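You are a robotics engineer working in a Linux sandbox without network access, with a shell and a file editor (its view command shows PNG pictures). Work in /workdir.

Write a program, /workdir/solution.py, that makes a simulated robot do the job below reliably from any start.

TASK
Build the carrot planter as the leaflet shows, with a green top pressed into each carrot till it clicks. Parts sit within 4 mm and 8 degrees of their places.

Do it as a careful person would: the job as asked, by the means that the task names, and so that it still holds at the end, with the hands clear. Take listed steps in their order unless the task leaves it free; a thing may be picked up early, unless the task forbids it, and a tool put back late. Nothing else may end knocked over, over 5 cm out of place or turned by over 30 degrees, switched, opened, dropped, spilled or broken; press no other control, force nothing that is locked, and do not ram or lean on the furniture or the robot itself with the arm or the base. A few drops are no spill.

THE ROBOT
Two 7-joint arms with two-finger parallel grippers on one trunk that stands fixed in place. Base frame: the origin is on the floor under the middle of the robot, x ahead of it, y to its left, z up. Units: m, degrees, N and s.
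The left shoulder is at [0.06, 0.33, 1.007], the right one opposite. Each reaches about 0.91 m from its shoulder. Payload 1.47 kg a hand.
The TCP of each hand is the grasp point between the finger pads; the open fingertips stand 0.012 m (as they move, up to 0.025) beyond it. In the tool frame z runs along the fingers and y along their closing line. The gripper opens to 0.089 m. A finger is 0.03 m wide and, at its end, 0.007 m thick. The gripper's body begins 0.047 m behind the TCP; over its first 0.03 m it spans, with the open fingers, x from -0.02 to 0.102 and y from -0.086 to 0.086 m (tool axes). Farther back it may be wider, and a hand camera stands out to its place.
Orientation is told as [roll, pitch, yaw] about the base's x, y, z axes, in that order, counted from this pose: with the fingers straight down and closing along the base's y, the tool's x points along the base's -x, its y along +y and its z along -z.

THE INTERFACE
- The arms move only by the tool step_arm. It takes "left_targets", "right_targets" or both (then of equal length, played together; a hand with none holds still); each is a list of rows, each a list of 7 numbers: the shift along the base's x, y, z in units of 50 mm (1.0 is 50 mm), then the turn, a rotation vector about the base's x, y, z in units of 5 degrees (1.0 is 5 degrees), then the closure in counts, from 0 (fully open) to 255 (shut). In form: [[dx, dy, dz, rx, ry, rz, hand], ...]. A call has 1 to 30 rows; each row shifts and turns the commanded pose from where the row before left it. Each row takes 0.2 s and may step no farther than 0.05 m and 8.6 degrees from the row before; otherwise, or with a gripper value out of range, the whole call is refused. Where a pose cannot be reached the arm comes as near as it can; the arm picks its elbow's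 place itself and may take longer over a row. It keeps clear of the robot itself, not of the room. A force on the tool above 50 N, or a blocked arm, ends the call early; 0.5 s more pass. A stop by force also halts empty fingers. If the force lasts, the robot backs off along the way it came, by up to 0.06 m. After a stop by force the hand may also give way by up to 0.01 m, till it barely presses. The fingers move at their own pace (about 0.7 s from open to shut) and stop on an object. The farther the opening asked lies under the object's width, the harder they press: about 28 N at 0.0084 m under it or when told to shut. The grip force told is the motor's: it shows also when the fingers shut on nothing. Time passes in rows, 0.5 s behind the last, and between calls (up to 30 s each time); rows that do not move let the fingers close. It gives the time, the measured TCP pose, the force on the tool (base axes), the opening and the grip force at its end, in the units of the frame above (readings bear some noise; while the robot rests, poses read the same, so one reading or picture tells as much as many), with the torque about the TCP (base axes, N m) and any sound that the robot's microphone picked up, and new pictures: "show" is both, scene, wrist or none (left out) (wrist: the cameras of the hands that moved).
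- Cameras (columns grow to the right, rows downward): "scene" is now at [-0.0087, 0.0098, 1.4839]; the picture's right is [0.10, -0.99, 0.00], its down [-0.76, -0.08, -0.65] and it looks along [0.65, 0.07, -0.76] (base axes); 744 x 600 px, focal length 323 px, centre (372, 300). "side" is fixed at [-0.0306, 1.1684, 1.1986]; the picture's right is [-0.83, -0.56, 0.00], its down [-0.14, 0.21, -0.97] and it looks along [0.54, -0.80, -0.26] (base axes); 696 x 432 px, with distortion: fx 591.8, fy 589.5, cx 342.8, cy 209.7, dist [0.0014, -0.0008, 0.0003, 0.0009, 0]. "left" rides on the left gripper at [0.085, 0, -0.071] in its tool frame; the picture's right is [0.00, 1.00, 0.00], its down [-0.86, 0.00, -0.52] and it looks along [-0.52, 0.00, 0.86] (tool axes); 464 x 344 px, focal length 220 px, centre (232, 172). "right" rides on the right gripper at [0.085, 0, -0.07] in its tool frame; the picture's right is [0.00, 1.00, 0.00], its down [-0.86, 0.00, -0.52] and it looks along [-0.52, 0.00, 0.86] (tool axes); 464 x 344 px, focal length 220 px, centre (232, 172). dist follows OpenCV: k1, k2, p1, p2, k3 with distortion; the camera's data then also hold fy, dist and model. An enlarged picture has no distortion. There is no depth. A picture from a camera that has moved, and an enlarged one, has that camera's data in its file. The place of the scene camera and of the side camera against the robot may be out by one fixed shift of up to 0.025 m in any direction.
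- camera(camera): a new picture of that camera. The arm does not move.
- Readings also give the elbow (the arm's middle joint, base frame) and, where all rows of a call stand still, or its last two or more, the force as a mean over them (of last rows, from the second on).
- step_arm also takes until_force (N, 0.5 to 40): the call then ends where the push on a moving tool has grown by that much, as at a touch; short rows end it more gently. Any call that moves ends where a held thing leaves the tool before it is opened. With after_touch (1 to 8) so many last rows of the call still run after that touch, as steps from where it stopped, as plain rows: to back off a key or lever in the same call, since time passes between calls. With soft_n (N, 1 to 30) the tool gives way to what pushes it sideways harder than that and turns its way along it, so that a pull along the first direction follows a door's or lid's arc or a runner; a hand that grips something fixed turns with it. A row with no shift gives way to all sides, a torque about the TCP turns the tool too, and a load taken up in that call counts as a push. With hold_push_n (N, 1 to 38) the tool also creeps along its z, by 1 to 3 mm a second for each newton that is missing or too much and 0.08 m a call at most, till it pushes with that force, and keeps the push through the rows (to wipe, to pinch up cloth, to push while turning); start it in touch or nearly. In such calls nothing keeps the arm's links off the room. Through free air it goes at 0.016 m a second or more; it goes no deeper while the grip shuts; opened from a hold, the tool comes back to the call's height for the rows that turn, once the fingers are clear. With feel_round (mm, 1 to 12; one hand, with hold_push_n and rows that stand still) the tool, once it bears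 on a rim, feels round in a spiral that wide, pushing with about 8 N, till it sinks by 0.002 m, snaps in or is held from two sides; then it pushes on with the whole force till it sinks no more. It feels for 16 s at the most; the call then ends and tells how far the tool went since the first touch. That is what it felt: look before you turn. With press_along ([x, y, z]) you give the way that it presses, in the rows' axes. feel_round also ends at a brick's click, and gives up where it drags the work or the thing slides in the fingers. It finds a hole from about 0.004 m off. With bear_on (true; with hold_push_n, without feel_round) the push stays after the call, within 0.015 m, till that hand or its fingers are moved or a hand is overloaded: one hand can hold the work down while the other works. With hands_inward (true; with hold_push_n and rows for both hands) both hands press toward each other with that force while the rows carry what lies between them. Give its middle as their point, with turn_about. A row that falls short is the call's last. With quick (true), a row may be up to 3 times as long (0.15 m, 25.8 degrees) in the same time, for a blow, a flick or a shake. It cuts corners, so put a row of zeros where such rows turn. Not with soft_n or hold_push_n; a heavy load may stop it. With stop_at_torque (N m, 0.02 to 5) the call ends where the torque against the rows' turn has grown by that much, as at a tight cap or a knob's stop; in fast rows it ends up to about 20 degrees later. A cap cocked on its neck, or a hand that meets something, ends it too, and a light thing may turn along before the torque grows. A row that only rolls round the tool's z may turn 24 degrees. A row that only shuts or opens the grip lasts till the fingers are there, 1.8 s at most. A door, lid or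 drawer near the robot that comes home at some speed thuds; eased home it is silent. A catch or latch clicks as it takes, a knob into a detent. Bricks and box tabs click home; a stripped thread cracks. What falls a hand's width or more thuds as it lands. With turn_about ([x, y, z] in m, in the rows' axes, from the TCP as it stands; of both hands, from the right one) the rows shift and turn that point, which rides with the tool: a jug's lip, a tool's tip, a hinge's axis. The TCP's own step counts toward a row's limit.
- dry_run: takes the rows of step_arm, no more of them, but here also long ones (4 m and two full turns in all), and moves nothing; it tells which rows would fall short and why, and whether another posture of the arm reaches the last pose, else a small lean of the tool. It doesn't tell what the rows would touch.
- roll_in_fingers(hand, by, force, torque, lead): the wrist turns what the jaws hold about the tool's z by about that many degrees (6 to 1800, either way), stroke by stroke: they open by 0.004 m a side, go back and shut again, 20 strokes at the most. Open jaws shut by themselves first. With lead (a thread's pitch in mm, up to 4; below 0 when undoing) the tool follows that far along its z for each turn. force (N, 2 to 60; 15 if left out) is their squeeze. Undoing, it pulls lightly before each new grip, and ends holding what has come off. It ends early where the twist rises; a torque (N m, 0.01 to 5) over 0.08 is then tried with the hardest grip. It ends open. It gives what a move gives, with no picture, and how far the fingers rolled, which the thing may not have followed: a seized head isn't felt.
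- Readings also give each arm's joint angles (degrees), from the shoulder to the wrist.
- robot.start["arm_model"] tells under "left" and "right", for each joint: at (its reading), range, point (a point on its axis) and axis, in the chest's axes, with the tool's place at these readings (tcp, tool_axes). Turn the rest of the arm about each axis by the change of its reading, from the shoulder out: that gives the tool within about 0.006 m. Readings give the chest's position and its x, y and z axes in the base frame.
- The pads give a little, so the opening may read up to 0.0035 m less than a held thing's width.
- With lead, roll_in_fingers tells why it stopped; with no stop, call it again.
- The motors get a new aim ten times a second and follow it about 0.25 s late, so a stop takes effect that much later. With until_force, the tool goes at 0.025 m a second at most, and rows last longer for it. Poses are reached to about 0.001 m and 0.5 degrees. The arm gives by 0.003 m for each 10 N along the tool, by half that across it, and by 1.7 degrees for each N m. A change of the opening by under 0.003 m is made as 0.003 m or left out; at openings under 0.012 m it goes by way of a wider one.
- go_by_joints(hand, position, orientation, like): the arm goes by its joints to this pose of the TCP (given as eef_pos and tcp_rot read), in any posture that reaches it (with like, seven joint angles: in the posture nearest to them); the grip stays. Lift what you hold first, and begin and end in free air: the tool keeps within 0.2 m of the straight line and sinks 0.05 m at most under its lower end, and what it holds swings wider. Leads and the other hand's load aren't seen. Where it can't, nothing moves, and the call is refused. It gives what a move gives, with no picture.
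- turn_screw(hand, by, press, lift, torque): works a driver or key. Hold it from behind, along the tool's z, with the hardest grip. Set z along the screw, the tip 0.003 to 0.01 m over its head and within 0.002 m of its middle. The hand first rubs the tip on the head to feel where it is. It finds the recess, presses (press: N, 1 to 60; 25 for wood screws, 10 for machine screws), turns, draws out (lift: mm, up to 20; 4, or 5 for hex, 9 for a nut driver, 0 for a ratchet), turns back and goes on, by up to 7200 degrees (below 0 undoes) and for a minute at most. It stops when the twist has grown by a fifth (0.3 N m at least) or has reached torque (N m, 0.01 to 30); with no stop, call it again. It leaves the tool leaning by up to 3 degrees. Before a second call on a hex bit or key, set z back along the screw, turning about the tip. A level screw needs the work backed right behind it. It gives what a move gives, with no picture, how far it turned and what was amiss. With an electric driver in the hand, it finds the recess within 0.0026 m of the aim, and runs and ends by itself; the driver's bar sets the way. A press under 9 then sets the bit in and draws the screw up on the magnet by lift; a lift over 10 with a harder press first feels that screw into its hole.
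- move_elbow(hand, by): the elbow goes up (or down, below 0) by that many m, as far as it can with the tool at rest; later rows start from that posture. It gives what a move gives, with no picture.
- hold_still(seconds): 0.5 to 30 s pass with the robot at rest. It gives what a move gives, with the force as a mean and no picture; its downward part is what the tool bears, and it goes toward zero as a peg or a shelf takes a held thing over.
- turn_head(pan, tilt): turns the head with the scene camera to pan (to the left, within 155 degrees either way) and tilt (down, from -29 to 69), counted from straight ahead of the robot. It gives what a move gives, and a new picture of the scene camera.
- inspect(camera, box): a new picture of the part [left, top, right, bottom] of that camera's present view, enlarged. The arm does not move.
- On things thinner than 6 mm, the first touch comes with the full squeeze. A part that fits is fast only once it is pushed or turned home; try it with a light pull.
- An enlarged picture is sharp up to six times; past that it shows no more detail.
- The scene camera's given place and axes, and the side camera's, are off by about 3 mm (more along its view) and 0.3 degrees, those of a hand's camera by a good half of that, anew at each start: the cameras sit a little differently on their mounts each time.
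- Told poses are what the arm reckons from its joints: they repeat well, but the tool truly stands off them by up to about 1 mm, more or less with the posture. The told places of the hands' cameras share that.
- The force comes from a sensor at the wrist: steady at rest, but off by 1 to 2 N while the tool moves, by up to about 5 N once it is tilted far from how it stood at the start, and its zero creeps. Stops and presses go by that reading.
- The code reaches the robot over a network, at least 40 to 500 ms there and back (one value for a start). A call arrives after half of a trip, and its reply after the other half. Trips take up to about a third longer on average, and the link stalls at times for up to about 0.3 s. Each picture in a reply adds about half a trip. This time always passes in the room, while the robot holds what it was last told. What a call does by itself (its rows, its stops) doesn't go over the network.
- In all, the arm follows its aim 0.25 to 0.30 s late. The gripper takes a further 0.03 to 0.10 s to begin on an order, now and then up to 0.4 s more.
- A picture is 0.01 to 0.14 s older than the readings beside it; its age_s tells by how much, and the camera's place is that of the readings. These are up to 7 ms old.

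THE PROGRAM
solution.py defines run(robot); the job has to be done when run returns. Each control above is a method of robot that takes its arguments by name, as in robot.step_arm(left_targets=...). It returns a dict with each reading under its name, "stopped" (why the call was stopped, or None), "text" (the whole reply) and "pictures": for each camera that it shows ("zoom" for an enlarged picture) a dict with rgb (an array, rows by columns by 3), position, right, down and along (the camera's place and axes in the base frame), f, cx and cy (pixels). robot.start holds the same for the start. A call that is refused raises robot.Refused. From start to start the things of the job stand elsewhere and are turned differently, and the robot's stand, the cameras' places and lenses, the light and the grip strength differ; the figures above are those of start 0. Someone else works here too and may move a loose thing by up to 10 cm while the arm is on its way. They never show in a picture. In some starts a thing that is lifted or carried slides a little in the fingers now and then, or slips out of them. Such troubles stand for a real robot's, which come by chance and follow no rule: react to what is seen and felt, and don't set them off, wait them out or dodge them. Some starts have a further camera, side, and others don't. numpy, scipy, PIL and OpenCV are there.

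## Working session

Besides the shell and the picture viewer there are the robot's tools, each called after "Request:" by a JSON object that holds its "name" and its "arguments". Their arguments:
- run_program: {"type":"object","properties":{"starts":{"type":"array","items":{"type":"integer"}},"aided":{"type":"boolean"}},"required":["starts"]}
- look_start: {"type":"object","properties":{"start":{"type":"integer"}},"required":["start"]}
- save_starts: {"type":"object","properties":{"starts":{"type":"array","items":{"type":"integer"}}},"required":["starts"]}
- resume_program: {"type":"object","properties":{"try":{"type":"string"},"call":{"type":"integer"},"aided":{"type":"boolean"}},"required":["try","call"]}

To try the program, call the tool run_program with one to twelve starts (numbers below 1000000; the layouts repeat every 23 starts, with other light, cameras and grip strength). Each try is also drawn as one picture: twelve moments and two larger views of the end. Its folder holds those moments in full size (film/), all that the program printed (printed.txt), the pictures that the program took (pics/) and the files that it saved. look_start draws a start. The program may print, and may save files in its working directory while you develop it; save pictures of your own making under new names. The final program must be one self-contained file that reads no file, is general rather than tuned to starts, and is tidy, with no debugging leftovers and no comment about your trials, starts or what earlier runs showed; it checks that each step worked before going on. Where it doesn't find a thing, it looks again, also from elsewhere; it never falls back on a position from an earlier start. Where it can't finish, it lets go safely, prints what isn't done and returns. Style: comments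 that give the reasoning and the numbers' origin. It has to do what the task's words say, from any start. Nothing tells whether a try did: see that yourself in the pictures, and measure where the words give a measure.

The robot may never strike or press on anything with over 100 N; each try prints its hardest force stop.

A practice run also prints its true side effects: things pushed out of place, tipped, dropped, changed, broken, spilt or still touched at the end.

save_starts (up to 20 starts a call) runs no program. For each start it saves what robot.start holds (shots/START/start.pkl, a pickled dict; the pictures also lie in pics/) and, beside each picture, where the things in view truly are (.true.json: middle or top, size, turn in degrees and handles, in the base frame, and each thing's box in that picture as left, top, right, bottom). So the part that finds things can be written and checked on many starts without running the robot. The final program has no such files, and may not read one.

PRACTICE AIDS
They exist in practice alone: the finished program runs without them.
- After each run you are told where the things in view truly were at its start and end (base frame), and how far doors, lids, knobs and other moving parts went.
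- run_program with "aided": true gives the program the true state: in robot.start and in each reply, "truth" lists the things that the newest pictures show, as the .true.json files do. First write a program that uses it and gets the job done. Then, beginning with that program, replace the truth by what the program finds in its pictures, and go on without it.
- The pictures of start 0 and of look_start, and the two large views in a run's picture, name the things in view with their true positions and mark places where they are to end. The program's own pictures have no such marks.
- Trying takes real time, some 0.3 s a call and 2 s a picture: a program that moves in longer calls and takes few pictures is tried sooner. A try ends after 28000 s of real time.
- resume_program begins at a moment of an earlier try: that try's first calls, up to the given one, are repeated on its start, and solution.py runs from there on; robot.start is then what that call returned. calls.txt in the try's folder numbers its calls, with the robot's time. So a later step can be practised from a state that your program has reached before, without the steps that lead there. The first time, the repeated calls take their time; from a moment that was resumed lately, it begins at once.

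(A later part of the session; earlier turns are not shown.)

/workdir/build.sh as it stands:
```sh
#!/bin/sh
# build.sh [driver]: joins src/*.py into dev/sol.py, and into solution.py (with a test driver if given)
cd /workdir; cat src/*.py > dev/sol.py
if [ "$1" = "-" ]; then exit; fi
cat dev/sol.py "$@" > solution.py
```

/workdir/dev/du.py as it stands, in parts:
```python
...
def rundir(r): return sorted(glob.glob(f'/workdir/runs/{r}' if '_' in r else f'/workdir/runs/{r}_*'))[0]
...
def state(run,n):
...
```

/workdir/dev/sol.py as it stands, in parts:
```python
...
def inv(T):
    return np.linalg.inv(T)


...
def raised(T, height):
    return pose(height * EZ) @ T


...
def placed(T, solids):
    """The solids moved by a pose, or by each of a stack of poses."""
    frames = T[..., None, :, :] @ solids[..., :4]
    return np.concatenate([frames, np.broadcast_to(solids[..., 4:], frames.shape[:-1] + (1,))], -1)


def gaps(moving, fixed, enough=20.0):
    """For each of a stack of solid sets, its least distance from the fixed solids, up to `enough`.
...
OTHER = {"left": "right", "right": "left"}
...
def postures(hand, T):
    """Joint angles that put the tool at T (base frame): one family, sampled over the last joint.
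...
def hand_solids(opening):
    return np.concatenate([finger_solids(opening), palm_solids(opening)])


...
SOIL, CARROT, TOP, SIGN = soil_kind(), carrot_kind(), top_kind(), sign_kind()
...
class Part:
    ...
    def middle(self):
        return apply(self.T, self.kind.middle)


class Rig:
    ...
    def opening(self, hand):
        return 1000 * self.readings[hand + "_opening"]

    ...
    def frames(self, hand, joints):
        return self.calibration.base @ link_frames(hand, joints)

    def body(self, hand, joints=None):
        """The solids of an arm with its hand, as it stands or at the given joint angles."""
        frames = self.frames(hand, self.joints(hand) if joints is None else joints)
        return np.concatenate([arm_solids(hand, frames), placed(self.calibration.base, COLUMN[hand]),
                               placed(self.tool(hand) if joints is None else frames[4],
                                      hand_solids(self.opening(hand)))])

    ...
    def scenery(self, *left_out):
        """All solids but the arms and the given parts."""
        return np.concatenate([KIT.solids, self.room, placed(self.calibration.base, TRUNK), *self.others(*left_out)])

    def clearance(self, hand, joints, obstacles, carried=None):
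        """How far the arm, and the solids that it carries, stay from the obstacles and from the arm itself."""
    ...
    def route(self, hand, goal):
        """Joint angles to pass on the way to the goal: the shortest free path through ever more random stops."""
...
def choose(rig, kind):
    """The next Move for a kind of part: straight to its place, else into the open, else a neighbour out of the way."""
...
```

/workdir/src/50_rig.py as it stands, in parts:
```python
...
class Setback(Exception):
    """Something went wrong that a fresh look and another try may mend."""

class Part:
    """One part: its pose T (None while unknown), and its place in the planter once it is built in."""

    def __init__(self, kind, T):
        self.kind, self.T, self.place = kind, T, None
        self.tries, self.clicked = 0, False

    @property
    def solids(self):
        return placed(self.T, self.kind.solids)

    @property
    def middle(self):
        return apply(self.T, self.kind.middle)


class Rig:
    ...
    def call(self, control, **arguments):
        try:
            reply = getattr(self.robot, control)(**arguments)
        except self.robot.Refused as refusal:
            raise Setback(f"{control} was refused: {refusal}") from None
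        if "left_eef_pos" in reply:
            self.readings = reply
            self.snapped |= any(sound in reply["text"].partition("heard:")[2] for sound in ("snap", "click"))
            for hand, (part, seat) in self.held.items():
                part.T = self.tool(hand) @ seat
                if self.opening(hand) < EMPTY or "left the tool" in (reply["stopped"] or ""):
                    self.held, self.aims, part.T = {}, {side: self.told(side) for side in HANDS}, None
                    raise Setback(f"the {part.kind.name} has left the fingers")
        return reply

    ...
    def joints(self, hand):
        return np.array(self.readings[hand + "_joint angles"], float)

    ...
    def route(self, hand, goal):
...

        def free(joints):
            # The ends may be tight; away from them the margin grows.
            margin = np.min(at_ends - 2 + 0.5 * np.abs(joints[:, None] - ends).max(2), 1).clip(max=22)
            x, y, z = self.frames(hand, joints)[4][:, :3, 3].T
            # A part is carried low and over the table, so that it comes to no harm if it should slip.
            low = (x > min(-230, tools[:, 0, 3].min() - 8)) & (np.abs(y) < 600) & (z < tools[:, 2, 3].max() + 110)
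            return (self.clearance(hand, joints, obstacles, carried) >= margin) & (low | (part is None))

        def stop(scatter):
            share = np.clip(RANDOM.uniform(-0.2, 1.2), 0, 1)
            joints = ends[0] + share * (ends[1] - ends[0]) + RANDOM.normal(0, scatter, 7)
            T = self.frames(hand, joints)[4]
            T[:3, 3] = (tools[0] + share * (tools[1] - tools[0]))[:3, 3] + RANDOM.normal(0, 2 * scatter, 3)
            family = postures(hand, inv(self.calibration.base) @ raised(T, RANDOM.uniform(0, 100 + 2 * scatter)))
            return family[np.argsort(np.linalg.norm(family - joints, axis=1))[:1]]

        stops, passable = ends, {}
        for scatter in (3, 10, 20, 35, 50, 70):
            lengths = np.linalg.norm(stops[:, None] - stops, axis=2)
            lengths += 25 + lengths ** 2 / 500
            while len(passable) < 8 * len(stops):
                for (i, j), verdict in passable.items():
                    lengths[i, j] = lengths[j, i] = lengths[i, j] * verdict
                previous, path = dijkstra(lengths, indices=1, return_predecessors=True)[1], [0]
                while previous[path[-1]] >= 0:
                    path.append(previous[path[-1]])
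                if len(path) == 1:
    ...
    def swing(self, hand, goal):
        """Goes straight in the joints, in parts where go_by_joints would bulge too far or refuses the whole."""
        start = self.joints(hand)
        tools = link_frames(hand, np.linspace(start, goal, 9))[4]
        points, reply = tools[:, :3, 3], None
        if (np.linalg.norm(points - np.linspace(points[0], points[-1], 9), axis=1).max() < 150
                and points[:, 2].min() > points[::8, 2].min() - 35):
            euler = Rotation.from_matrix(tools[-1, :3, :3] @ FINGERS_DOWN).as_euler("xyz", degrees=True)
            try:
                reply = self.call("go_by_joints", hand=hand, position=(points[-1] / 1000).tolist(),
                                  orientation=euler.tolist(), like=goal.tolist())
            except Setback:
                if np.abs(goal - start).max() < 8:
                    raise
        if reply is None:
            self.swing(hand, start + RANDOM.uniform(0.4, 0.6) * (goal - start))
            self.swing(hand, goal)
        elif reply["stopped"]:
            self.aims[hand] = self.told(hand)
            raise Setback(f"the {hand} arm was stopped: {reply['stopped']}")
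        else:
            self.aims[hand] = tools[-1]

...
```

```bash
cd /workdir && cat src/60_plan.py
```

```text
# ----------------------------------------------------------------------------------------------------------
# Choosing a grasp that suits both where a part lies and where it is to go
# ----------------------------------------------------------------------------------------------------------

# The hand comes in along its fingers from this far, lifts a part by this much, and halts this far over a mouth.
APPROACH, LIFT, HOVER = 55.0, 50.0, 28.0


class Pinch:
    """All the ways of closing the jaws across one spot of a part, as tool poses in the part's frame.

    The hand may swing round the closing line, and the spot may lie on the pads at several depths behind the
    fingertips and offsets from their middle. `cost` tells how unwelcome the pinch is, `play` how much wider
    the jaws stand on each side as they come. A `rough` pinch only serves to bring the part into the open.
    """

    def __init__(self, spot, closing, width, depths, offsets=(0,), cost=0.0, play=5.0, rough=False, flat=False):
        self.spot, self.width, self.play, self.rough = np.array(spot, float), width, play, rough
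        self.flat = flat
        swing, depth, offset = np.array(list(itertools.product(range(36), depths, offsets)), float).T
        R = rot(closing, 10 * swing) @ axes(closing, EY if abs(closing[0]) > 0.5 else EX)[:, [1, 2, 0]]
        on_pad = np.column_stack([offset, 0 * offset, fingertip(width) - depth])
        self.grasps = pose(self.spot - np.einsum("nij,nj->ni", R, on_pad), R).reshape(36, -1, 4, 4)
        self.costs = (cost + 8 / depth + (offset / 8) ** 2).reshape(36, -1)


class Handling:
    """How a kind of part is handled.

    `turns` leave it as good as before, `entry` is how deep it goes into its place, `slide` how much of that
    it may slide on its own where the fingers can't follow, and `release` how far each finger then opens.
    """

    def __init__(self, pinches, turns, entry, slide, release):
        self.pinches, self.turns = pinches, np.array(turns)
        self.entry, self.slides, self.release = entry, np.linspace(0, slide, int(slide / 3) + 2), release


def top_pinches():
    """A lying top is taken across its leaves, or roughly so, or by its length or its collar where it is hemmed in.

    The pads' friction holds up to 26 degrees off the line between their touching points; the slants stay well
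    within that, or the top would be squeezed out like a pip.
    """
    depths, offsets = (2, 3.5, 5), (-11, -6, 0, 6, 11)
    return ([Pinch((0, 0, 45), EY, 32, depths + (9,), offsets, play=3), Pinch((0, 0, 38), EX, 8, (12,), flat=True)]
            + [Pinch((0, slant / 20, 40), rot(EX, slant) @ EY, 33, depths, (-4, 0, 4), 2, 3, True) for slant in (-18, 18)]
            + [Pinch((0, 0, 30), rot(EX, slant) @ EZ, 60, depths, (-6, 0, 6), 4, 3, True) for slant in (-10, 0, 10)]
            + [Pinch((0, 0, 11.5), EY, 14, depths, (-11, 11), 4, 3, True)]
            + [Pinch((x, 0, 11.5), EZ, 3, (3,), offsets, 6, 4.5, True) for x in (-6.2, 6.2)])


HANDLING = {
    SIDE_PANEL: Handling([Pinch((0, y, 40), EX, 6, (13,), cost=abs(y) / 20, play=7, flat=True) for y in (0, 40)]
                         + [Pinch((0, y, 27), EZ, 54, (2, 6), (-8, 0, 8), cost=8 + y / 20) for y in (0, 40)],
                         SIDE_PANEL.same, POST_Z - BASE_Z, 52, 4),
    END_PANEL: Handling([Pinch((0, 0, 49), EX, 6, (5,), play=6, flat=True),
                         Pinch((0, 0, 44), EY, 38.8, (2, 6), (-8, 0, 8), cost=6, play=4),
                         Pinch((0, 0, 27), EZ, 54, (2, 6), (-8, 0, 8), cost=6, play=4, rough=True),
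                         Pinch((0, 10, 27), EX, 6, (8,), cost=2, flat=True, rough=True)],
                        END_PANEL.same, POST_Z - BASE_Z, 40, 4),
    SOIL: Handling([Pinch((0, y, 4), EX, 58, (3, 8), cost=y / 15, flat=True) for y in (0, 42)], SOIL.same, 12, 6, 4),
    CARROT: Handling([Pinch((0, 0, 86), EY, 29, (5, 10), (-8, 0, 8), play=4)]
                     + [Pinch((0, 0, z), EY, width, (3, 6), (-10, 0, 10), 3 + abs(z - 55) / 20, 3.5, True)
                        for z, width in ((15, 17.5), (50, 26), (88, 29))],
                     pose(R=rot(EZ, np.arange(0, 360, 15))), 70, 12, 2.5),
    TOP: Handling(top_pinches(), TOP.same, 10, 2, 2),
    SIGN: Handling([Pinch((0, 0, 112), EX, 7, (13,), flat=True), Pinch((0, 0, 106), EY, 72, (2, 10), cost=2)]
                   + [Pinch((0, 0, 62), closing, 10, (3, 10), cost=1, flat=True) for closing in (EX, EY)],
                   SIGN.same, SOCKET_Z - BASE_Z, 4, 4)}


def tightness(tools, width, play, obstacles):
    """The cost of putting the hand at each of the poses with its jaws a little open; infinite if it won't fit.

    The first two obstacles are the table and the mat, which the fingertips may all but touch.
    """
    costs = np.full(tools.shape[:-2], np.inf)
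    fits = tools[..., 2, 2] < 0.2
    total = angle(tools[fits][:, :3, 2], -EZ) / 20
    for solids, others, least, ample in ((finger_solids(width + 2 * play), obstacles[2:], 0.5, 4),
                                         (palm_solids(width + 2 * play), obstacles, 2, 14),
                                         (finger_solids(width + 2 * play), obstacles[:2], -0.7, -0.6),
                                         (finger_solids(width), obstacles[:2], -0.7, -0.6)):
        if not fits.any():
            return costs
        gap = gaps(placed(tools[fits], solids), others, ample)
        fits[fits], total = gap > least, (total + 4 * ramp(gap, ample, least) ** 2)[gap > least]
    costs[fits] = total
    return costs


@dataclasses.dataclass
class Move:
    """A way to bring a part to a goal: into a place of the planter or, if `place` is None, onto a free spot.

    The tool goes to `part.T @ turn @ grasp` and later to `slide` above `goal @ grasp`. `chains` are the
    arm's postures at these two ends, as way_cost gives them.
    """
    part: Part
    hand: str
    pinch: Pinch
    turn: np.ndarray
    grasp: np.ndarray
    goal: np.ndarray
    slide: float
    place: np.ndarray
    chains: list
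    cost: float
    origin: np.ndarray = None


def backed(T, distance):
    return T @ pose(-distance * EZ)


def levelled(part):
    """The pose to grasp a part by. A lying carrot or top may be rolled about its length; the jaws needn't be."""
    x, y, z = part.T[2, :3]
    if abs(z) < 0.7 and (part.kind is CARROT or part.kind is TOP and abs(y) < 0.17):
        return part.kind.at(part.middle, axes(part.T[:3, 2], np.copysign(1, x) * EZ))
    return part.T


def way_cost(rig, hand, tool, rise, opening, obstacles, near):
    """Postures for the tool's pose, drawn back and raised; and their cost, if the hand is free between them."""
    passed = np.array([T for share in (0.15, 0.35, 0.65, 1)
                       for T in (backed(tool, share * APPROACH), raised(tool, share * rise))])
    if gaps(placed(passed, hand_solids(opening)), obstacles, 1).min() < 0.3:
        return None, np.inf
    return rig.posture(hand, [backed(tool, APPROACH), tool, raised(tool, rise)], obstacles, near)


def plan(rig, part, goals, place, ignored):
    """The cheapest Move that brings the part to one of the goal poses, or None.

    All grasps are first priced by the room around the hand. The arm's postures take longer to work out, so
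    they are priced only for the cheapest grasp of the moment, until one stays the cheapest. The more often
    a part has been tried, the more chance has a say, so that a grasp that failed isn't repeated for ever.
    """
    handling, obstacles, aside = HANDLING[part.kind], rig.scenery(part, *ignored), place is None
    ends = [levelled(part) @ handling.turns, (np.array(goals)[:, None] @ handling.turns).reshape(-1, 4, 4)]
    slides = (0, 2, 5, 9) if aside else handling.slides
    rises = LIFT, (LIFT if aside else handling.entry + HOVER)
    rows, room, slid, tools = [], [[], []], [], []
    for pinch in handling.pinches:
        if pinch.rough and not aside:
            continue
        palm, fingers = (gaps(placed(pinch.grasps, solids(pinch.width)), part.kind.solids)
                         for solids in (palm_solids, finger_solids))
        costs = np.where((palm > 3) & (fingers > -1.5), pinch.costs, np.inf)
        picks = ends[0][:, None, None] @ pinch.grasps
        chance = min(part.tries, 3) * (RANDOM.uniform(1, 3) + RANDOM.uniform(0, 2, (36, 1)))
        costs = costs + chance + tightness(picks, pinch.width, pinch.play, obstacles)
        swings, variants = np.nonzero(costs.min(0) < np.inf)
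        puts = ends[1][:, None] @ pinch.grasps[swings, variants]
        put_costs, heights = np.full(puts.shape[:2], np.inf), np.zeros(puts.shape[:2])
        for slide in slides:
            worth = put_costs > 0.3 * slide
            again = np.full(worth.shape, np.inf)
            again[worth] = tightness(raised(puts[worth], slide), pinch.width, handling.release, obstacles) + 0.3 * slide
            heights[again < put_costs], put_costs = slide, np.minimum(again, put_costs)
        rows += [(pinch, pinch.grasps[s, v], len(tools) + s) for s, v in zip(swings, variants)]
        tools += list(pinch.grasps[:, 0])
        room[0].append(costs[:, swings, variants])
        room[1].append(put_costs)
        slid.append(heights)
    if not rows:
        return None
    room, slid, group = [np.hstack(costs) for costs in room], np.hstack(slid), [row[2] for row in rows]
    # Grasps that differ only by the spot on the pads share their postures.
    lengths = [np.array([stretch(hand, inv(rig.calibration.base) @ end[:, None] @ np.array(tools)) for hand in HANDS])
               for end in ends]
    guessed = [np.where(length > 642, np.inf, 2.5 + 4 * ramp(length, 570, 640)) for length in lengths]
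    priced, chains = [np.full(length.shape, np.nan) for length in lengths], {}
    for step in range(250):
        costs = [room[e] + np.where(np.isnan(priced[e]), guessed[e] + 0.04 * step, priced[e])[:, :, group] for e in (0, 1)]
        totals = costs[0].min(1) + costs[1].min(1)
        h, row = np.unravel_index(totals.argmin(), totals.shape)
        if totals[h, row] == np.inf:
            break
        (pinch, grasp, g), hand, chosen = rows[row], HANDS[h], [cost[h, :, row].argmin() for cost in costs]
        for e, i in enumerate(chosen):
            if np.isnan(priced[e][h, i, g]):
                slide, near = (slid[i, row], chains[0, h, chosen[0], g][2]) if e else (0, rig.joints(hand))
                chains[e, h, i, g], priced[e][h, i, g] = way_cost(
                    rig, hand, raised(ends[e][i] @ grasp, slide), rises[e] - slide,
                    pinch.width + 2 * (handling.release if e else pinch.play), obstacles, near)
                break
        else:
            return Move(part, hand, pinch, handling.turns[chosen[0]], grasp, ends[1][chosen[1]], slid[chosen[1], row],
                        place, [chains[e, h, i, g] for e, i in enumerate(chosen)], totals[h, row])
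    return None


def open_spots(rig, part, near):
    """A few free spots near a point to lay a part on, in easy reach and with its upper end toward a shoulder.

    The mat is preferred, for parts stand out better there than on the table's wood.
    """
    spots = np.pad(grid(np.arange(-225, 40, 15.0), np.arange(-540, 541, 20.0)).reshape(-1, 2), ((0, 0), (0, 1)))
    shoulders = apply(rig.calibration.base, [SHOULDER[hand] for hand in HANDS])
    toward = (shoulders[np.linalg.norm(spots[:, None] - shoulders, axis=2).argmin(1)] - spots)[:, :2]
    lying = part.kind.rests[np.argmin([np.ptp((part.kind.corners @ R.T)[:, 2]) for R in part.kind.rests])]
    chosen = []
    for swerve in (0, -50, 50, -90, 90):
        R = rot(EZ, np.degrees(np.arctan2(toward[:, 1], toward[:, 0])) + swerve) @ lying
        poses = pose(spots - R @ part.kind.middle, R)
        points = part.kind.corners @ R.swapaxes(1, 2) + poses[:, None, :3, 3]
        levels = ground(points + 20 * unit(points - spots[:, None]))
        poses[:, 2, 3] += levels[:, 0] - points[..., 2].min(1)
        room = gaps(placed(poses, part.kind.solids), rig.scenery(part)[2:], 45)
        costs = (np.abs(np.linalg.norm(toward, axis=1) - 500) / 50 + np.linalg.norm(spots - near, axis=1) / 150
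                 + 6 * ramp(room, 45, 10) - levels[:, 0] / 2 + RANDOM.uniform(0, 0.3, len(spots)))
        costs[(np.ptp(levels, axis=1) > 0) | (room < 10) | (points[..., 0].min(1) < -250)] = np.inf
        chosen += [poses[costs.argmin()]] * bool(costs.min() < np.inf)
    return chosen


def cheapest(moves):
    return min(filter(None, moves), key=lambda move: move.cost, default=None)


def open_places(rig):
    """The places still to be filled, in the leaflet's order.

    Of one kind the farthest from the shoulders comes first, so that no part has to go between two others.
    """
    shoulders = apply(rig.calibration.base, list(SHOULDER.values()))
    return [(kind, place) for kind, places in PLACES.items()
            for place in sorted(places, key=lambda place: -np.linalg.norm(shoulders - place[:3, 3], axis=1).min())
            if not rig.occupant(place)]


def plan_in(rig, part, *ignored):
    """The Move that brings a part to the next open place of its kind, or None."""
    place = next(place for kind, place in open_places(rig) if kind is part.kind)
    # A top may go in askew: the jaws that press it home turn it into line.
    return plan(rig, part, place @ pose(R=rot(EZ, np.arange(-45, 46, 15) if part.kind is TOP else [0])), place, ignored)


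def plan_aside(rig, part, *ignored):
    """The Move that lays a part on a spot from which it can go in, or None."""
    for near in (part.middle, (-100, MIDDLE_Y, 0)):
        spots = open_spots(rig, part, near)
        move = plan(rig, part, spots, None, ignored) if spots else None
        if move and plan_in(rig, Part(part.kind, move.goal), part):
            return move
    return None


@dataclasses.dataclass
class Shove:
    """A push on a part with the shut fingertips, by `stroke` from the tool pose `start`."""
    part: Part
    hand: str
    start: np.ndarray
    stroke: np.ndarray
    goal: np.ndarray
    chain: np.ndarray
    cost: float


def pushed(part, spots, strokes):
    """Where a part comes to lie if these spots of it are moved: it swings round as if trailing behind them."""
    centre, T = apply(part.T, part.kind.skin[0].mean(0)), part.T
    arms = (spots - centre) * (1, 1, 0)
    for _ in range(6):
        R = spin(2, np.cross(arms, strokes / 6)[:, 2] / (np.sum(arms ** 2, 1) + (0.5 * part.kind.radius) ** 2))
        T = pose(spots + strokes / 6, R) @ pose(-spots) @ T
        spots, arms = spots + strokes / 6, np.einsum("nij,nj->ni", R, arms)
    return T


def plan_shove(rig, part):
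    """Of many random pushes, the one after which a part is the easiest to take; None if the hand fits nowhere."""
    count, obstacles, fingers = 8000, rig.scenery(part), finger_solids(0)
    points, normals = surface(part.kind.pieces, count)
    spots, normals = apply(part.T, points), normals @ part.T[:3, :3].T
    level = np.abs(normals[:, 2]) < 0.35
    chosen = RANDOM.choice(np.flatnonzero(level), count)
    # Within 25 degrees of head-on, the fingers don't slide off.
    spots, ways = spots[chosen], unit(RANDOM.uniform(-0.3, 0.3, (count, 3)) * (1, 1, 0) - normals[chosen] * (1, 1, 0))
    strokes, leans = ways * RANDOM.uniform(15, 70, (count, 1)), RANDOM.uniform(0, 360, count)
    R = rot(EZ, leans) @ rot(EY, 180 - 65 * RANDOM.random(count) ** 2) @ rot(EZ, RANDOM.uniform(0, 360, count))
    starts = pose(spots, R) @ pose(-fingertip(0) * EZ)
    starts[:, 2, 3] += ground(spots, 10) - spots[:, 2] + np.abs(R[:, 2, :2]) @ (15.5, 7) + RANDOM.uniform(1.5, 4, count)
    for _ in range(20):
        close = gaps(placed(starts, fingers), part.solids, 3) < 3
        starts[close, :3, 3] -= 2 * ways[close]
    costs = tightness(starts, 0, 0, np.concatenate([obstacles, part.solids])) + np.linalg.norm(strokes, axis=1) / 20
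    costs[gaps(placed(pose(8 * ways - spots) @ starts, fingers), block((0, 0, 0), (0, 0, 0))[None], 1) > 0] = np.inf
    for share in (1, 0.6, 0.3):
        left = costs < np.inf
        spots, ways, strokes, starts, costs = (a[left] for a in (spots, ways, strokes, starts, costs))
        if not len(costs):
            return None
        costs += tightness(pose(share * strokes + 4 * ways) @ starts, 0, 0, obstacles) / 3
        costs[gaps(placed(pushed(part, spots, share * strokes), part.kind.solids), obstacles[2:], 1) < -2.5] = np.inf
    best = None
    for hand in HANDS:
        def reach(tools):
            length = stretch(hand, inv(rig.calibration.base) @ tools)
            return np.where(length > 640, np.inf, 4 * ramp(length, 570, 640))

        total = costs + np.maximum(reach(starts), reach(pose(strokes) @ starts))
        order = np.argsort(total)[:min(150, np.sum(total < np.inf))]
        ends, ease = pushed(part, spots[order], strokes[order]) @ inv(part.T) @ levelled(part), 25.0
        for pinch in HANDLING[part.kind].pinches:
            tools = ends[:, None] @ pinch.grasps[::2, pinch.costs[0].argmin()]
            ease = np.minimum(ease, (tightness(tools, pinch.width, pinch.play + 3, obstacles) + reach(tools)).min(1) + pinch.costs.min())
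        total[order] += ease
        for i in order[np.argsort(total[order])][:10]:
            end = pose(strokes[i] + 4 * ways[i]) @ starts[i]
            way = [backed(starts[i], APPROACH), starts[i], end, backed(end, APPROACH)]
            chain, cost = rig.posture(hand, way, obstacles, rig.joints(hand))
            if cost < np.inf and gaps(placed(np.array(way), hand_solids(0)), rig.scenery(part)).min() > 0:
                goal = pushed(part, spots[i:i + 1], strokes[i:i + 1])[0]
                best = cheapest([best, Shove(part, hand, starts[i], (end - starts[i])[:3, 3], goal, chain, total[i] + cost)])
    return best


def choose(rig, kind):
    """The next Move for a kind of part: straight to its place, else into the open, else a neighbour out of the way."""
    loose = [part for part in rig.parts if part.place is None and part.T is not None]
    wanted = [part for part in loose if part.kind is kind]

    def near(other, distance):
        return [part for part in wanted if other.kind is not kind and gaps(other.solids, part.solids, 200) < distance]

    return (cheapest(plan_in(rig, part) for part in wanted)
            or cheapest(plan_aside(rig, part) for part in wanted)
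            or cheapest(plan_aside(rig, other) for other in loose
                        if any(plan_aside(rig, part, other) for part in near(other, 150)))
            or cheapest(plan_shove(rig, part) for part in wanted)
            or cheapest(plan_aside(rig, other) for other in loose if near(other, 40)))


def adapt(rig, move):
    """Works out the end of a Move anew for the way in which the part really sits in the hand."""
    handling, obstacles = HANDLING[move.part.kind], rig.scenery(move.part)
    goals, slides = move.goal @ handling.turns, handling.slides
    tools = pose(slides[:, None] * EZ) @ goals[:, None] @ inv(rig.held[move.hand][1])
    costs = tightness(tools, move.pinch.width, handling.release, obstacles) + 0.3 * slides
    for i in sorted(range(len(goals)), key=lambda i: difference(goals[i], move.goal)[1]):
        j = costs[i].argmin()
        if costs[i, j] < np.inf:
            chain, cost = way_cost(rig, move.hand, tools[i, j], handling.entry + HOVER - slides[j],
                                   move.pinch.width + 2 * handling.release, obstacles, rig.joints(move.hand))
            if cost < np.inf:
                move.goal, move.slide, move.chains[1] = goals[i], slides[j], chain
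                move.grasp = inv(rig.held[move.hand][1])
                return
    raise Setback(f"the {move.part.kind.name} sits too awry in the fingers")
```

```bash
cd /workdir && python - <<'E'
import re
p='src/50_rig.py'; s=open(p).read()
s=s.replace('''class Part:
''','''class Refusal(Setback):
    """The robot has refused a call, and nothing has moved."""


class Part:
''',1)
s=s.replace('raise Setback(f"{control} was refused','raise Refusal(f"{control} was refused')
s=s.replace('''            except Setback:
                if np.abs(goal - start)''','''            except Refusal:
                if np.abs(goal - start)''')
open(p,'w').write(s)
E
python dev/sumry.py 023; cat show.sh; cat dev/du.py; cat dev/c9.py
```

```text
023_start5: {[32] stock end panel [-130. 330. 27.] [-130. 343. 33.]} | 32 side l6 1>0 c4 | 60 side l6 1>0 c2 | 91 end l6 13>10 c14 | 122 end l6 37>0 c13 | 149 soil l58 0>0 c4 (158 grip [58.0, 58.0, -1.4, 0.8, 4.1]) (171 miss) (184 seen soil 3v -3/112 s0.92 mv[-0. -0.4 0.2]) | 184 carrot l29 25>80 c10 | 213 carrot l29 64>70 c10 | 242 carrot r29 57>30 c12 (261 hand 3v s0.64 [0.2 1.6 -0.5][-0.1 0.2 14.7]) | 274*carrot l29 29>15 c7 | 293 carrot l29 55>30 c10 | 323*carrot l29 23>5 c15 | 343 carrot l29 6>80 c10 (358 hand 2v s0.79 [-4.3 0. -0.8][-0.1 2.6 -0.6]) | 369 top r32 3>90 c13 Pr F17 | 417*top r33 9>7 c9 (439 off [5.7, 8.8]) | 439 top l32 5>90 c11 Pl F16 | 491*top r14 2>3 c12 {Setback: the right arm finds no free way} | 532*top r3 4>3 c12 | 548 top l32 3>90 c11 Pl F15 | 597*top r14 2>3 c15 {Setback: the right arm finds no free way} | 638*top r14 2>3 c18 | 657 top l32 4>90 c16 Pl F15 | 707*sign r10 79>10 c15 | 726*top r60 4>3 c9 | 742 top l32 3>90 c11 Pl F16 | 791 sign r72 10>80 c14 (825 seen sign 1v -2/59 s0.92 mv[-2.7 0.5 -0.5]) {The planter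 is built.} {calls 825 real in calls 1213 cpu 146}
023_start9: | 29 side r6 10>10 c5 | 58 side r6 10>10 c4 | 90 end l6 20>20 c16 | 119 end r6 31>30 c18 (146 seen end 1v 4/43 s0.61 mv[-0. 0.9 0.5]) | 146 soil r58 10>10 c5 (174 seen soil 3v -3/106 s0.91 mv[0. 0.1 0.1]) | 174 carrot l29 53>70 c10 | 202 carrot l29 18>70 c11 | 231 carrot l29 8>80 c11 {260 SHOVE carrot [-102. 316. 13.] by [-1. 36. 0.] t7 turn 0 c12 439.4} {[268] stroke True [0.2 -0.1 0. ]} (271 off [6.6, 5.5]) | 271*carrot l18 11>5 c11 | 287 carrot r29 16>70 c14 {319 SHOVE carrot [-63. 277. 13.] by [-1. -57. 0.] t0 turn 7 c15 557.1} {[326] stroke True [0.2 0.2 -0.2]} (329 off [6.5, 4.5]) | 329*carrot l18 64>25 c22 (338 grip [15.7, 17.5, 0.3, 0.1, -0.5]) | 347 carrot r29 15>70 c14 | 381 top r8 20>20 c5 Pr F17 | 429 top r8 20>20 c5 Pr F17 | 475*top r33 5>3 c12 (484 grip [31.1, 33.0, 1.1, -0.6, 1.6]) (493 off [7.3, 10.6]) | 493 top r32 3>90 c10 Pr F18 | 539*sign r10 60>30 c16 | 559*top r60 4>3 c10 | 577 top r32 2>90 c10 Pr F18 | 624*top r33 18>27 c12 (634 grip [30.8, 33.0, -0.7, 1.0, -0.8]) (642 off [6.8, 9.6]) | 642 top r32 4>90 c10 Pr F15 | 687 sign r72 9>80 c14 {REFUSED 697 the sign has left the fingers} {TEXT 698 ['heard: thud']} {Traceback (most recent call last):} {File "solution.py", line 2081, in run} {else: _run(robot)} {~~~~^^^^^^^} {File "solution.py", line 1991, in run} {build(rig)} {~~~~~^^^^^} {File "solution.py", line 1979, in build} {(lay if move.place is None else put)(rig, move)} {~~~~~~~~~~~~~~~~~~~~~~~~~~~~~~~~~~~~^^^^^^^^^^^} {File "solution.py", line 1833, in put} {measure(rig, move, 2.5)} {~~~~~~~^^^^^^^^^^^^^^^^} {File "solution.py", line 1770, in measure} {views = look_at(rig, CAMERAS, apply(part.T, part.kind.points))} {~~~~~^^^^^^^^^^^^^^^^^^^^^^^^^^} {File "solution.py", line 56, in apply}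 {return np.asarray(points, float) @ T[:3, :3].T + T[:3, 3]} {~^^^^^^^^} {TypeError: 'NoneType' object is not subscriptable} {calls 701 real in calls 993 cpu 122}
#!/bin/sh
# show.sh RUN [grep -E pattern to keep]
grep -v '^ *$' /workdir/runs/$1*/printed.txt | grep -E "${2:-.}" | sed 's/  */ /g; s/\[ /[/g' | cut -c1-150
import pickle,glob,time,json,sys
from util import loadpic,montage,truth
from sol import *
np.set_printoptions(precision=2,suppress=True,linewidth=170)
def robot_solids(B,r):
    S=[]
    for h in HANDS:
        F=B@link_frames(h,np.array(r[h+'_joint angles']))
        S+=[placed(T,s) for T,s in zip(F,LINKS[h]+[hand_solids(r[h+'_opening']*1000)])]
    return np.concatenate(S)
def start_views(s):
    st=pickle.load(open(f'/workdir/shots/{s}/start.pkl','rb')); c=Calibration()
    mk=lambda n:View(st['pictures'][n],c.camera_pose(n,st['pictures'][n]),robot_solids(c.base,st))
    K,sc=find_mat(mk('scene')); c.base=inv(K)@c.base; V={};sh=[sc]
    for n in c.CAMERAS:
        V[n]=mk(n); sh.append(c.register(n,V[n],KIT.solids,True,spread(7,0.6) if n=='scene' else None))
    return c,V,np.array(sh)
def overlay(view,items,solids=KIT.solids,s=1):
    im=cv2.resize(np.clip(view.rgb,0,255).astype(np.uint8),None,fx=s,fy=s,interpolation=cv2.INTER_CUBIC)
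    for shape,T in items:
        for u,v in view.project(expected_edges(view,shape,T,solids)[0])[0]*s: im[int(v):int(v)+1+(s>1),int(u):int(u)+1+(s>1)]=(255,0,255) if shape is not KIT else (0,255,255)
    return im
def cal_views():
    from util import calpics
    G,K=calpics(); K=K.copy(); K[:3,3]*=1000; V={}
    names=pickle.load(open('/workdir/dev/groups7.pkl','rb'))
    for g,ns in zip(G,names):
        for p,n in zip(g,ns):
            T=pose(1000*p['position'],axes(p['along'],p['right']))
            i=int(n.split('/')[-1][:3])
            V[i]=View(p,T,placed(T@inv(CAMERA_ON_HAND),hand_solids(88.8)) if i<115 else ROOM[:0])
    return V,inv(K)
KINDS={k.name:k for k in (SIDE_PANEL,END_PANEL,SOIL,CARROT,TOP,SIGN)}
NAMES={'carrot top':TOP,'long side panel':SIDE_PANEL,'short end panel':END_PANEL,'soil board':SOIL,'garden sign':SIGN,'wooden carrot':CARROT}
def rundir(r): return sorted(glob.glob(f'/workdir/runs/{r}' if '_' in r else f'/workdir/runs/{r}_*'))[0]
def room(s): return np.concatenate([ROOM,placed(pickle.load(open('/workdir/dev/leaflets.pkl','rb'))[s],LEAFLET)])
def load_run(r):
    L,D=pickle.load(open(rundir(r)+'/log.pkl','rb'))
    fs=sorted([f for f in glob.glob(rundir(r)+'/pics/*.png') if '/000_' not in f],key=lambda f:int(f.split('/')[-1].split('_')[0]))
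    ns=[i+1 for i,l in enumerate(L) if l[0] in('turn_head','camera','inspect')]
    for d in D:
        if 'picture' not in d: d['file']=fs[ns.index(d['n'])]
        if int(r[:3])<18: d['robot_solids']=np.concatenate([d['robot_solids'],room(int(rundir(r).split('start')[1])%23)])
    return L,D
def run_view(d):
    p=d.get('picture') or loadpic(d['file'])
    if isinstance(p['rgb'],bytes): p=dict(p,rgb=cv2.imdecode(np.frombuffer(p['rgb'],np.uint8),1)[...,::-1])
    v=View(p,d['T'],d['robot_solids'],d['balance']); v.d=d; return v
def label(im,t):
    im=np.ascontiguousarray(im); cv2.putText(im,str(t),(4,16),0,0.55,(255,0,0),2); return im
def small(v,items=(),w=464):
    return label(cv2.resize(overlay(v,items),(w,w*3//4),interpolation=cv2.INTER_AREA),v.d['n'])
import types
def state(run,n):
    S=pickle.load(open(rundir(run)+'/states.pkl','rb'));s=S[n];parts=[]
    for d in s['parts']:
        parts.append(Part(KINDS[d['kind']],None));vars(parts[-1]).update(dict(d,kind=KINDS[d['kind']]))
    L=pickle.load(open(rundir(run)+'/log.pkl','rb'))[0]
    r=[l[2] for l in L[:n] if 'left_eef_pos' in l[2]] or [l[2] for l in L[::-1] if 'left_eef_pos' in l[2]]
    rig=Rig(types.SimpleNamespace(start=dict(r[-1],pictures=S['lenses'])),parts)
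    rig.room=s['room'] if 'room' in s else room(2);vars(rig.calibration).update(s['cal']);rig.held={h:(parts[i],seat) for h,(i,seat) in s['held'].items()}
    return rig
from du import *
import types
LAY=pickle.load(open('layouts.pkl','rb'))
def fake(B,parts,rm):
    st={'pictures':{}}
    for h in HANDS: st[h+'_joint angles']=np.append(REST,0);st[h+'_opening']=.088;st[h+'_tcp_rot']=[0,0,0];st[h+'_eef_pos']=[0,0,0]
    P=[]
    for n,T in parts: P.append(Part(KINDS[n],None));P[-1].T=T.copy()
    rig=Rig(types.SimpleNamespace(start=st),P);rig.calibration.base=B;rig.room=rm;return rig
def desc(m):
    pk=m.part.T@m.turn@m.grasp; pt=m.goal@m.grasp; pad=apply(inv(m.grasp),m.pinch.spot)
    return f"{m.hand[0]} w{m.pinch.width:.0f} d{fingertip(m.pinch.width)-pad[2]:.1f} o{pad[0]:.0f} t{angle(pk[:3,2],-EZ):.0f}>{angle(pt[:3,2],-EZ):.0f} az{np.degrees(np.arctan2(pt[1,2],pt[0,2])):.0f} sl{m.slide:.0f} c{m.cost:.1f}"
def fgap(rig,m):
    return float(gaps(placed(levelled(m.part)@m.turn@m.grasp,finger_solids(m.pinch.width+2*m.pinch.play)),rig.scenery(m.part)[2:],9))
SH=[]
def go(rig,verbose=True):
    out=[]
    while open_places(rig):
        kind,place=open_places(rig)[0]
        if SKIP and kind not in (TOP,SIGN) or "c" in sys.argv[1] and kind in (TOP,SIGN):
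            p=[p for p in rig.parts if p.kind is kind and p.place is None][0];p.T=p.place=place;continue
        for tries in range(7):
            t0=time.time()
            m=choose(rig,kind)
            if isinstance(m,Shove):
                out.append(f"[shove {m.part.middle.round()} by {m.stroke.round()} t{angle(m.start[:3,2],-EZ):.0f} turn {difference(m.goal,m.part.T)[1]:.0f} c{m.cost:.0f} {time.time()-t0:.0f}s]");SH.append((rig.room,[(p.kind.name,p.T) for p in rig.parts],m));m.part.T=m.goal;continue
            if m: m.aside=m.place is None
            if not m: print(' '.join(out),'FAIL',kind.name,[p.middle.round() for p in rig.parts if p.kind is kind and p.place is None]); return False
            if verbose: print('  ','ASIDE'*m.aside,m.part.kind.name,m.part.middle.round(),m.goal[:2,3].round() if m.aside else '',desc(m),f'g{fgap(rig,m):.1f} {time.time()-t0:.1f}s',flush=True)
            out.append(f"{'*'*m.aside}{m.part.kind.name[0] if m.part.kind is not SIGN else 'SIGN'}{m.pinch.width:.0f}:{m.cost:.0f}"+(f"(g{fgap(rig,m):.1f})" if fgap(rig,m)<2 else ''))
            m.part.T=m.goal; rig.readings[m.hand+'_joint angles']=m.chains[1][0]
            if not m.aside: m.part.T=m.part.place=place; break
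        else: print(' '.join(out),'LOOP'); return False
    print(' '.join(out),flush=True);return True
SKIP='s' in sys.argv[1]
if __name__=='__main__':
    for s in map(int,sys.argv[2:]):
        t=time.time();print('L',s,inv(LAY[s][0])[:2,3].round(),end=' '); go(fake(*LAY[s],room(s)),'v' in sys.argv[1])
    pickle.dump([(r,p,m.part.kind.name,m.start,m.stroke,m.goal) for r,p,m in SH],open(f'/tmp/sh{sys.argv[2]}.pkl','wb'))
```

```bash
cd /workdir && grep -n -B3 -A8 "no free way" runs/023_start5/printed.txt | cut -c1-200; grep -n -A14 "^687" runs/023_start9/printed.txt | cut -c1-200
```

```text
183-  [500] short by [ 0.3 -0.1  0. ] [ 0.4 -0.1  0.9] [0. 0. 0.]
184-  [501] gripped 14.0 14 [0.5 0.  0.8]
185-  [502] lifted 14.0
186:Setback: the right arm finds no free way
187-532 ASIDE top [  -5. -244.    6.] r w3 d3.0 o0 tilt 4>3 az33 slide 0 cost 12.2 969.6
188-  [536] seen 2v 82/91 top [   2.  -214.8    7.6] tilt 93.2 share 0.92 moved [0.  0.1 0.1] [ 0.4 -0.2  0.2] err [-0.62  0.35 -0.92] 93
189-  [539] short by [ 0.5 -0.1 -2.3] [ 0.6 -0.8  0.5] [0. 0. 0.]
190-  [540] gripped 2.7 3 [ 0.5 -0.5  0.5]
191-  [541] lifted 2.7
192-  [548] laid top [-154.5 -183.8    7.3] tilt 93.1 share 1.00 moved [0. 0. 0.] [0. 0. 0.] err [-0.49  0.52 -1.21] 93
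193-  [548]    off [0.5 2.1]
194-548 top [-180. -199.    6.] l w32 d3.5 o0 tilt 3>90 az-30 slide 0 cost 10.9 1005.9
--
219-  [606] short by [-0.   0.2  0.1] [ 0.4 -0.8  0.1] [0. 0. 0.]
220-  [607] gripped 14.0 14 [ 0.4 -0.8 -0.1]
221-  [608] lifted 14.0
222:Setback: the right arm finds no free way
223-638 ASIDE top [  85. -260.    5.] r w14 d5.0 o-11 tilt 2>3 az33 slide 0 cost 18.1 1158.6
224-  [642] seen 2v 85/89 top [ 115.9 -260.9    3.7] tilt 89.4 share 0.92 moved [ 0.6 -0.   0. ] [-0.2 -1.   0.1] err [-0.02  0.55 -0.94] 90
225-  [645] short by [0.2 0.2 0.4] [-0.1 -0.5 -0.2] [0. 0. 0.]
226-  [646] gripped 14.0 14 [ 0.4 -0.2 -0.1]
227-  [647] lifted 14.0
228-  [657] laid top [-155.7 -183.5    7.8] tilt 93.6 share 1.00 moved [0. 0. 0.] [0. 0. 0.] err [-1.18  0.6  -1.06] 93
229-  [657]    off [1.  3.1]
230-657 top [-181. -200.    6.] l w32 d5.0 o6 tilt 4>90 az-45 slide 0 cost 15.5 1198.0
279:687 sign [-165. -502.   -3.] r w72 d2.0 o0 tilt 9>80 az0 slide 0 cost 14.0 1135.2
280-  [691] seen 2v 131/131 sign [-148.7 -563.4   -3.6] tilt 89.4 share 0.71 moved [-0.1 -0.   0.6] [-0.4  0.2 -0. ] err [-0.09 -0.24 -0.82] 90
281-  [694] short by [-0.3  0.   0.2] [-1.1  1.  -1.2] [0. 0. 0.]
282-  [695] gripped 72.0 72 [-1.   0.6 -1.3]
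283-  [696] lifted 72.0
284-REFUSED 697 the sign has left the fingers
285-   TEXT 698 ['heard: thud']
286-  [701] observer True
287-Traceback (most recent call last):
288-  File "solution.py", line 2081, in run
289-    else: _run(robot)
290-          ~~~~^^^^^^^
291-  File "solution.py", line 1991, in run
292-    build(rig)
293-    ~~~~~^^^^^
```

```bash
cd /workdir && ./build.sh - && cd dev && python calls.py 023_start5 491 508 | cut -c1-220; cat > c30.py <<'E'
from du import *
L=pickle.load(open(rundir('023_start5')+'/log.pkl','rb'))[0]
rig=state('023_start5',491)
for k in range(4):
    m=choose(rig,TOP)
    print(m.hand,m.pinch.width,m.part.middle.round(),m.goal[:3,3].round(),m.cost)
    r=dict(rig.readings); rig0=rig.readings
    r[m.hand+'_joint angles']=m.chains[0][2]; r[m.hand+'_opening']=m.pinch.width/1000
    r['left_joint angles']=L[502][2].get('left_joint angles',L[501][2]['left_joint angles'])
    for kk in ('left_eef_pos','left_tcp_rot'): r[kk]=L[501][2][kk]
    rig.readings=r
    rig.held[m.hand]=(m.part,inv(m.grasp))
    print(m.chains[0][2].round(),m.chains[1][2].round())
    t=time.time(); print(rig.route(m.hand,m.chains[1][2]),time.time()-t)
    rig.held={}; rig.readings=rig0
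E
python c30.py
```

```text
492 step r t904.2 at [ -77.3 -150.7 214.7] n1 ask [0. 0. 0.] [0. 0. 0.] got [ 0. -0.1 0. ] [0. 0. 0.] F[-0.1 -0. 0. ] o19.6
493 go_b r t905.8 at [ -22.4 -163.3 190. ] q [ 1. 17. 9. 115. 79. 48. 66.] dq 0.3 F[-0.2 0.1 -0. ] o19.6
494 go_b r t907.7 at [ 59.2 -217.7 224. ] q [ 1. 31. 5. 81. 36. 65. 25.] dq 1.3 F[0.5 0.1 0.4] o19.6
495 go_b r t909.4 at [ 117.1 -264.3 77.9] q [12. 60. -5. 49. 5. 73. 18.] dq 2.2 F[ 0.5 -0.5 0.7] o19.6
498 step r t912.4 at [ 115.7 -262.3 53.6] n5 ask [ -1.3 0.3 -24.6] [-0.1 -1. 0.1] got [ -1.4 2. -24.3] [-0.4 -1.1 0. ] until=8 F[ 0.2 -0.6 0.4] o19.6
499 step r t913.6 at [ 115.5 -262.5 45.6] n2 ask [-0.1 -0. -8. ] [0. 0. 0.] got [-0.2 -0.2 -8. ] [0. 0. 0.] until=8 F[ 0.4 -0.3 0.6] o19.6
500 step r t917.2 at [ 115.8 -262.9 23.6] n14 ask [ -0.3 0.1 -22. ] [0. 0. 0.] got [ 0.3 -0.4 -22. ] [0. 0. 0.] until=2.5 F[ 0.4 -0.1 0.9] o19.6
501 step r t918.5 at [ 115.9 -262.8 23.9] n1 ask [0. 0. 0.] [0. 0. 0.] got [0.1 0.1 0.3] [0. 0. 0.] F[0.5 0. 0.8] o14.0
502 step r t921.5 at [ 115.7 -262.6 74.3] n11 ask [ 0. 0. 50.] [0. 0. 0.] got [-0.2 0.2 50.4] [0. 0. 0.] until=20 F[ 0.3 -1.1 0.3] o14.0
503 go_b l t924.7 at [-356.4 237.7 586.1] q [ -0. -40. 0. 95. 0. 100. -90.] dq 0.3 F[-0.6 0. 0.3] o17.2
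504 go_b r t926.2 at [ 115.5 -262.9 73.5] q [12. 60. -5. 50. 5. 72. 18.] dq 1.9 F[ 0.5 -0.3 0.6] o14.0
505 step r t928.6 at [ 116. -262.2 35.3] n8 ask [ 0.4 0.3 -37.4] [-0.3 -1. -0. ] got [ 0.4 0.7 -38.2] [-0.3 -1. 0. ] until=4 F[ 0.1 -0.9 0.2] o14.0
506 step r t931.0 at [ 115.8 -262.3 24. ] n8 ask [ -0. -0. -12.] [0. 0. 0.] got [ -0.2 -0.1 -11.3] [-0. -0.1 0. ] until=2.5 F[ 0.6 -0.3 0.5] o14.0
507 step r t932.3 at [ 116.1 -262.4 23.9] n1 ask [0. 0. 0.] [0. 0. 0.] got [ 0.3 -0.1 -0.1] [0. 0. 0.] F[ 0.3 -0.4 0.4] o21.2
508 step r t935.3 at [ 116.4 -262.5 78.8] n11 ask [ 0.7 0.2 55. ] [0. 0. 0.] got [ 0.3 -0.1 54.9] [0. 0. 0.] until=8 F[ 0.5 -0.6 0.2] o21.2
right 14 [  86. -260.    4.] [-155. -184.    8.] 11.872566209492494
[11. 59. -3. 50.  3. 72. 18.] [ 26.  12.   2. 129.  -1.  36.   0.]
None 0.46849989891052246
right 14 [  86. -260.    4.] [-155. -184.    8.] 11.872566209492494
[11. 59. -3. 50.  3. 72. 18.] [ 26.  12.   2. 129.  -1.  36.   0.]
None 0.4829750061035156
right 14 [  86. -260.    4.] [-155. -184.    8.] 11.872566209492494
[11. 59. -3. 50.  3. 72. 18.] [ 26.  12.   2. 129.  -1.  36.   0.]
None 0.3977217674255371
right 14 [  86. -260.    4.] [-155. -184.    8.] 11.872566209492494
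[11. 59. -3. 50.  3. 72. 18.] [ 26.  12.   2. 129.  -1.  36.   0.]
None 0.48809075355529785
```

```bash
cd /workdir/dev && cat >> c30.py <<'E'
rig.readings=r; rig.held[m.hand]=(m.part,inv(m.grasp)); hand=m.hand
part,seat=rig.held[hand]
obstacles = np.concatenate([rig.scenery(part), rig.body(OTHER[hand])])
carried = np.concatenate([hand_solids(rig.opening(hand))] + ([placed(seat, part.kind.solids)] if part else []))
line=np.linspace(m.chains[0][2],m.chains[1][2],12)
print(rig.clearance(hand,line,obstacles,carried)); print(rig.frames(hand,line)[4][:,:3,3])
ok=0
for k in range(10): ok+=rig.route(hand,m.chains[1][2]) is not None
print(ok)
print([(p.kind.name,p.middle.round()) for p in rig.parts if p.place is None])
E
sed -i 's/range(4)/range(1)/' c30.py; python c30.py
```

```text
right 14 [  86. -260.    4.] [-155. -184.    8.] 11.872566209492494
[11. 59. -3. 50.  3. 72. 18.] [ 26.  12.   2. 129.  -1.  36.   0.]
None 0.4816267490386963
[18.05 21.18  7.99  1.87 -7.74  1.54 11.49  9.37 22.33 30.   30.   30.  ]
[[ 115.64 -262.94   73.25]
 [ 102.06 -249.06   77.3 ]
 [  85.73 -235.85   80.8 ]
 [  66.78 -223.54   83.68]
 [  45.36 -212.38   85.88]
 [  21.63 -202.6    87.35]
 [  -4.2  -194.44   88.01]
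 [ -31.9  -188.1    87.82]
 [ -61.22 -183.79   86.72]
 [ -91.89 -181.68   84.68]
 [-123.63 -181.91   81.64]
 [-156.12 -184.6    77.58]]
3
[('top', array([  -5., -244.,    6.])), ('top', array([  -0., -299.,    6.])), ('top', array([  86., -260.,    4.])), ('sign', array([  45., -290.,   63.]))]
```

```bash
cd /workdir && python - <<'E'
p='src/50_rig.py'; s=open(p).read()
old=s[s.index("        def free(joints):"):s.index("        def stop(scatter):")]
new='''        def free(joints, ceiling):
            # The ends may be tight; away from them the margin grows.
            margin = np.min(at_ends - 2 + 0.5 * np.abs(joints[:, None] - ends).max(2), 1).clip(max=22)
            x, y, z = self.frames(hand, joints)[4][:, :3, 3].T
            # A part is carried low and over the table, so that it comes to no harm if it should slip.
            low = (x > min(-230, tools[:, 0, 3].min() - 8)) & (np.abs(y) < 600) & (z < tools[:, 2, 3].max() + ceiling)
            return (self.clearance(hand, joints, obstacles, carried) >= margin) & (low | (part is None))

'''
print(old)
E
cd dev; cat >> c30.py <<'E'
ends=np.array([m.chains[0][2],m.chains[1][2]]); tools=rig.frames(hand,ends)[4]
at_ends=rig.clearance(hand,ends,obstacles,carried);print(at_ends)
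for e in (0,1):
  for h in (10,20,40,60,80,100,130):
    fam=postures(hand,inv(rig.calibration.base)@raised(tools[e],h)); q=fam[np.linalg.norm(fam-ends[e],axis=1).argmin()]
    fr=rig.frames(hand,q[None])
    print(e,h,q.round(),rig.clearance(hand,q[None],obstacles,carried),np.min(at_ends - 2 + 0.5 * np.abs(q - ends).max(1)), [round(float(gaps(placed(fr[4],carried),o[None],30)[0])) for o in obstacles if gaps(placed(fr[4],carried),o[None],30)[0]<25])
E
python c30.py | tail -15
```

```text
        def free(joints):
            # The ends may be tight; away from them the margin grows.
            margin = np.min(at_ends - 2 + 0.5 * np.abs(joints[:, None] - ends).max(2), 1).clip(max=22)
            x, y, z = self.frames(hand, joints)[4][:, :3, 3].T
            # A part is carried low and over the table, so that it comes to no harm if it should slip.
            low = (x > min(-230, tools[:, 0, 3].min() - 8)) & (np.abs(y) < 600) & (z < tools[:, 2, 3].max() + 110)
            return (self.clearance(hand, joints, obstacles, carried) >= margin) & (low | (part is None))


 [  -4.2  -194.44   88.01]
 [ -31.9  -188.1    87.82]
 [ -61.22 -183.79   86.72]
 [ -91.89 -181.68   84.68]
 [-123.63 -181.91   81.64]
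 [-156.12 -184.6    77.58]]
3
[('top', array([  -5., -244.,    6.])), ('top', array([  -0., -299.,    6.])), ('top', array([  86., -260.,    4.])), ('sign', array([  45., -290.,   63.]))]
[18.05 30.  ]
0 10 [11. 59. -3. 49.  3. 73. 18.] [15.4] 16.68498886224779 [24, 18, 15]
0 20 [11. 59. -3. 48.  3. 75. 18.] [7.32] 17.355636066271412 [18, 7]
0 40 [11. 58. -3. 46.  3. 78. 18.] [5.59] 18.812129312678163 [19, 6]
0 60 [11. 58. -4. 43.  4. 81. 18.] [5.44] 20.47078654893303 [5]
0 80 [11. 59. -4. 38.  4. 85. 18.] [6.32] 22.468332261021967 [6]
0 100 [10. 63. -2. 28.  2. 91. 19.] [24.75] 27.10397572354267 [25]Traceback (most recent call last):
  File "/workdir/dev/c30.py", line 30, in <module>
    fam=postures(hand,inv(rig.calibration.base)@raised(tools[e],h)); q=fam[np.linalg.norm(fam-ends[e],axis=1).argmin()]
                                                                           ~~~~~~~~~~~~~~~~~~~~~~~~~~~~~~~~~~~~~~~~~^^
ValueError: attempt to get argmin of an empty sequence
```

```bash
cd /workdir && python - <<'E'
p='src/50_rig.py'; s=open(p).read()
s=s.replace("np.abs(joints[:, None] - ends).max(2), 1).clip(max=22)","np.abs(joints[:, None] - ends).max(2), 1).clip(max=berth)")
s=s.replace("        for scatter in (3, 10, 20, 35, 50, 70):\n","        for berth, scatter in itertools.product((22, 17, 12), (3, 10, 20, 35, 50, 70)):\n")
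open(p,'w').write(s)
E
./build.sh -; cd dev; sed -i '/^ends=np/,$d' c30.py; sed -i 's/^ok=0/ok=0;t=time.time()/; s/^print(ok)/print(ok,time.time()-t)/' c30.py; python c30.py | tail -2
```

```text
10 13.237785339355469
[('top', array([  -5., -244.,    6.])), ('top', array([  -0., -299.,    6.])), ('top', array([  86., -260.,    4.])), ('sign', array([  45., -290.,   63.]))]
```

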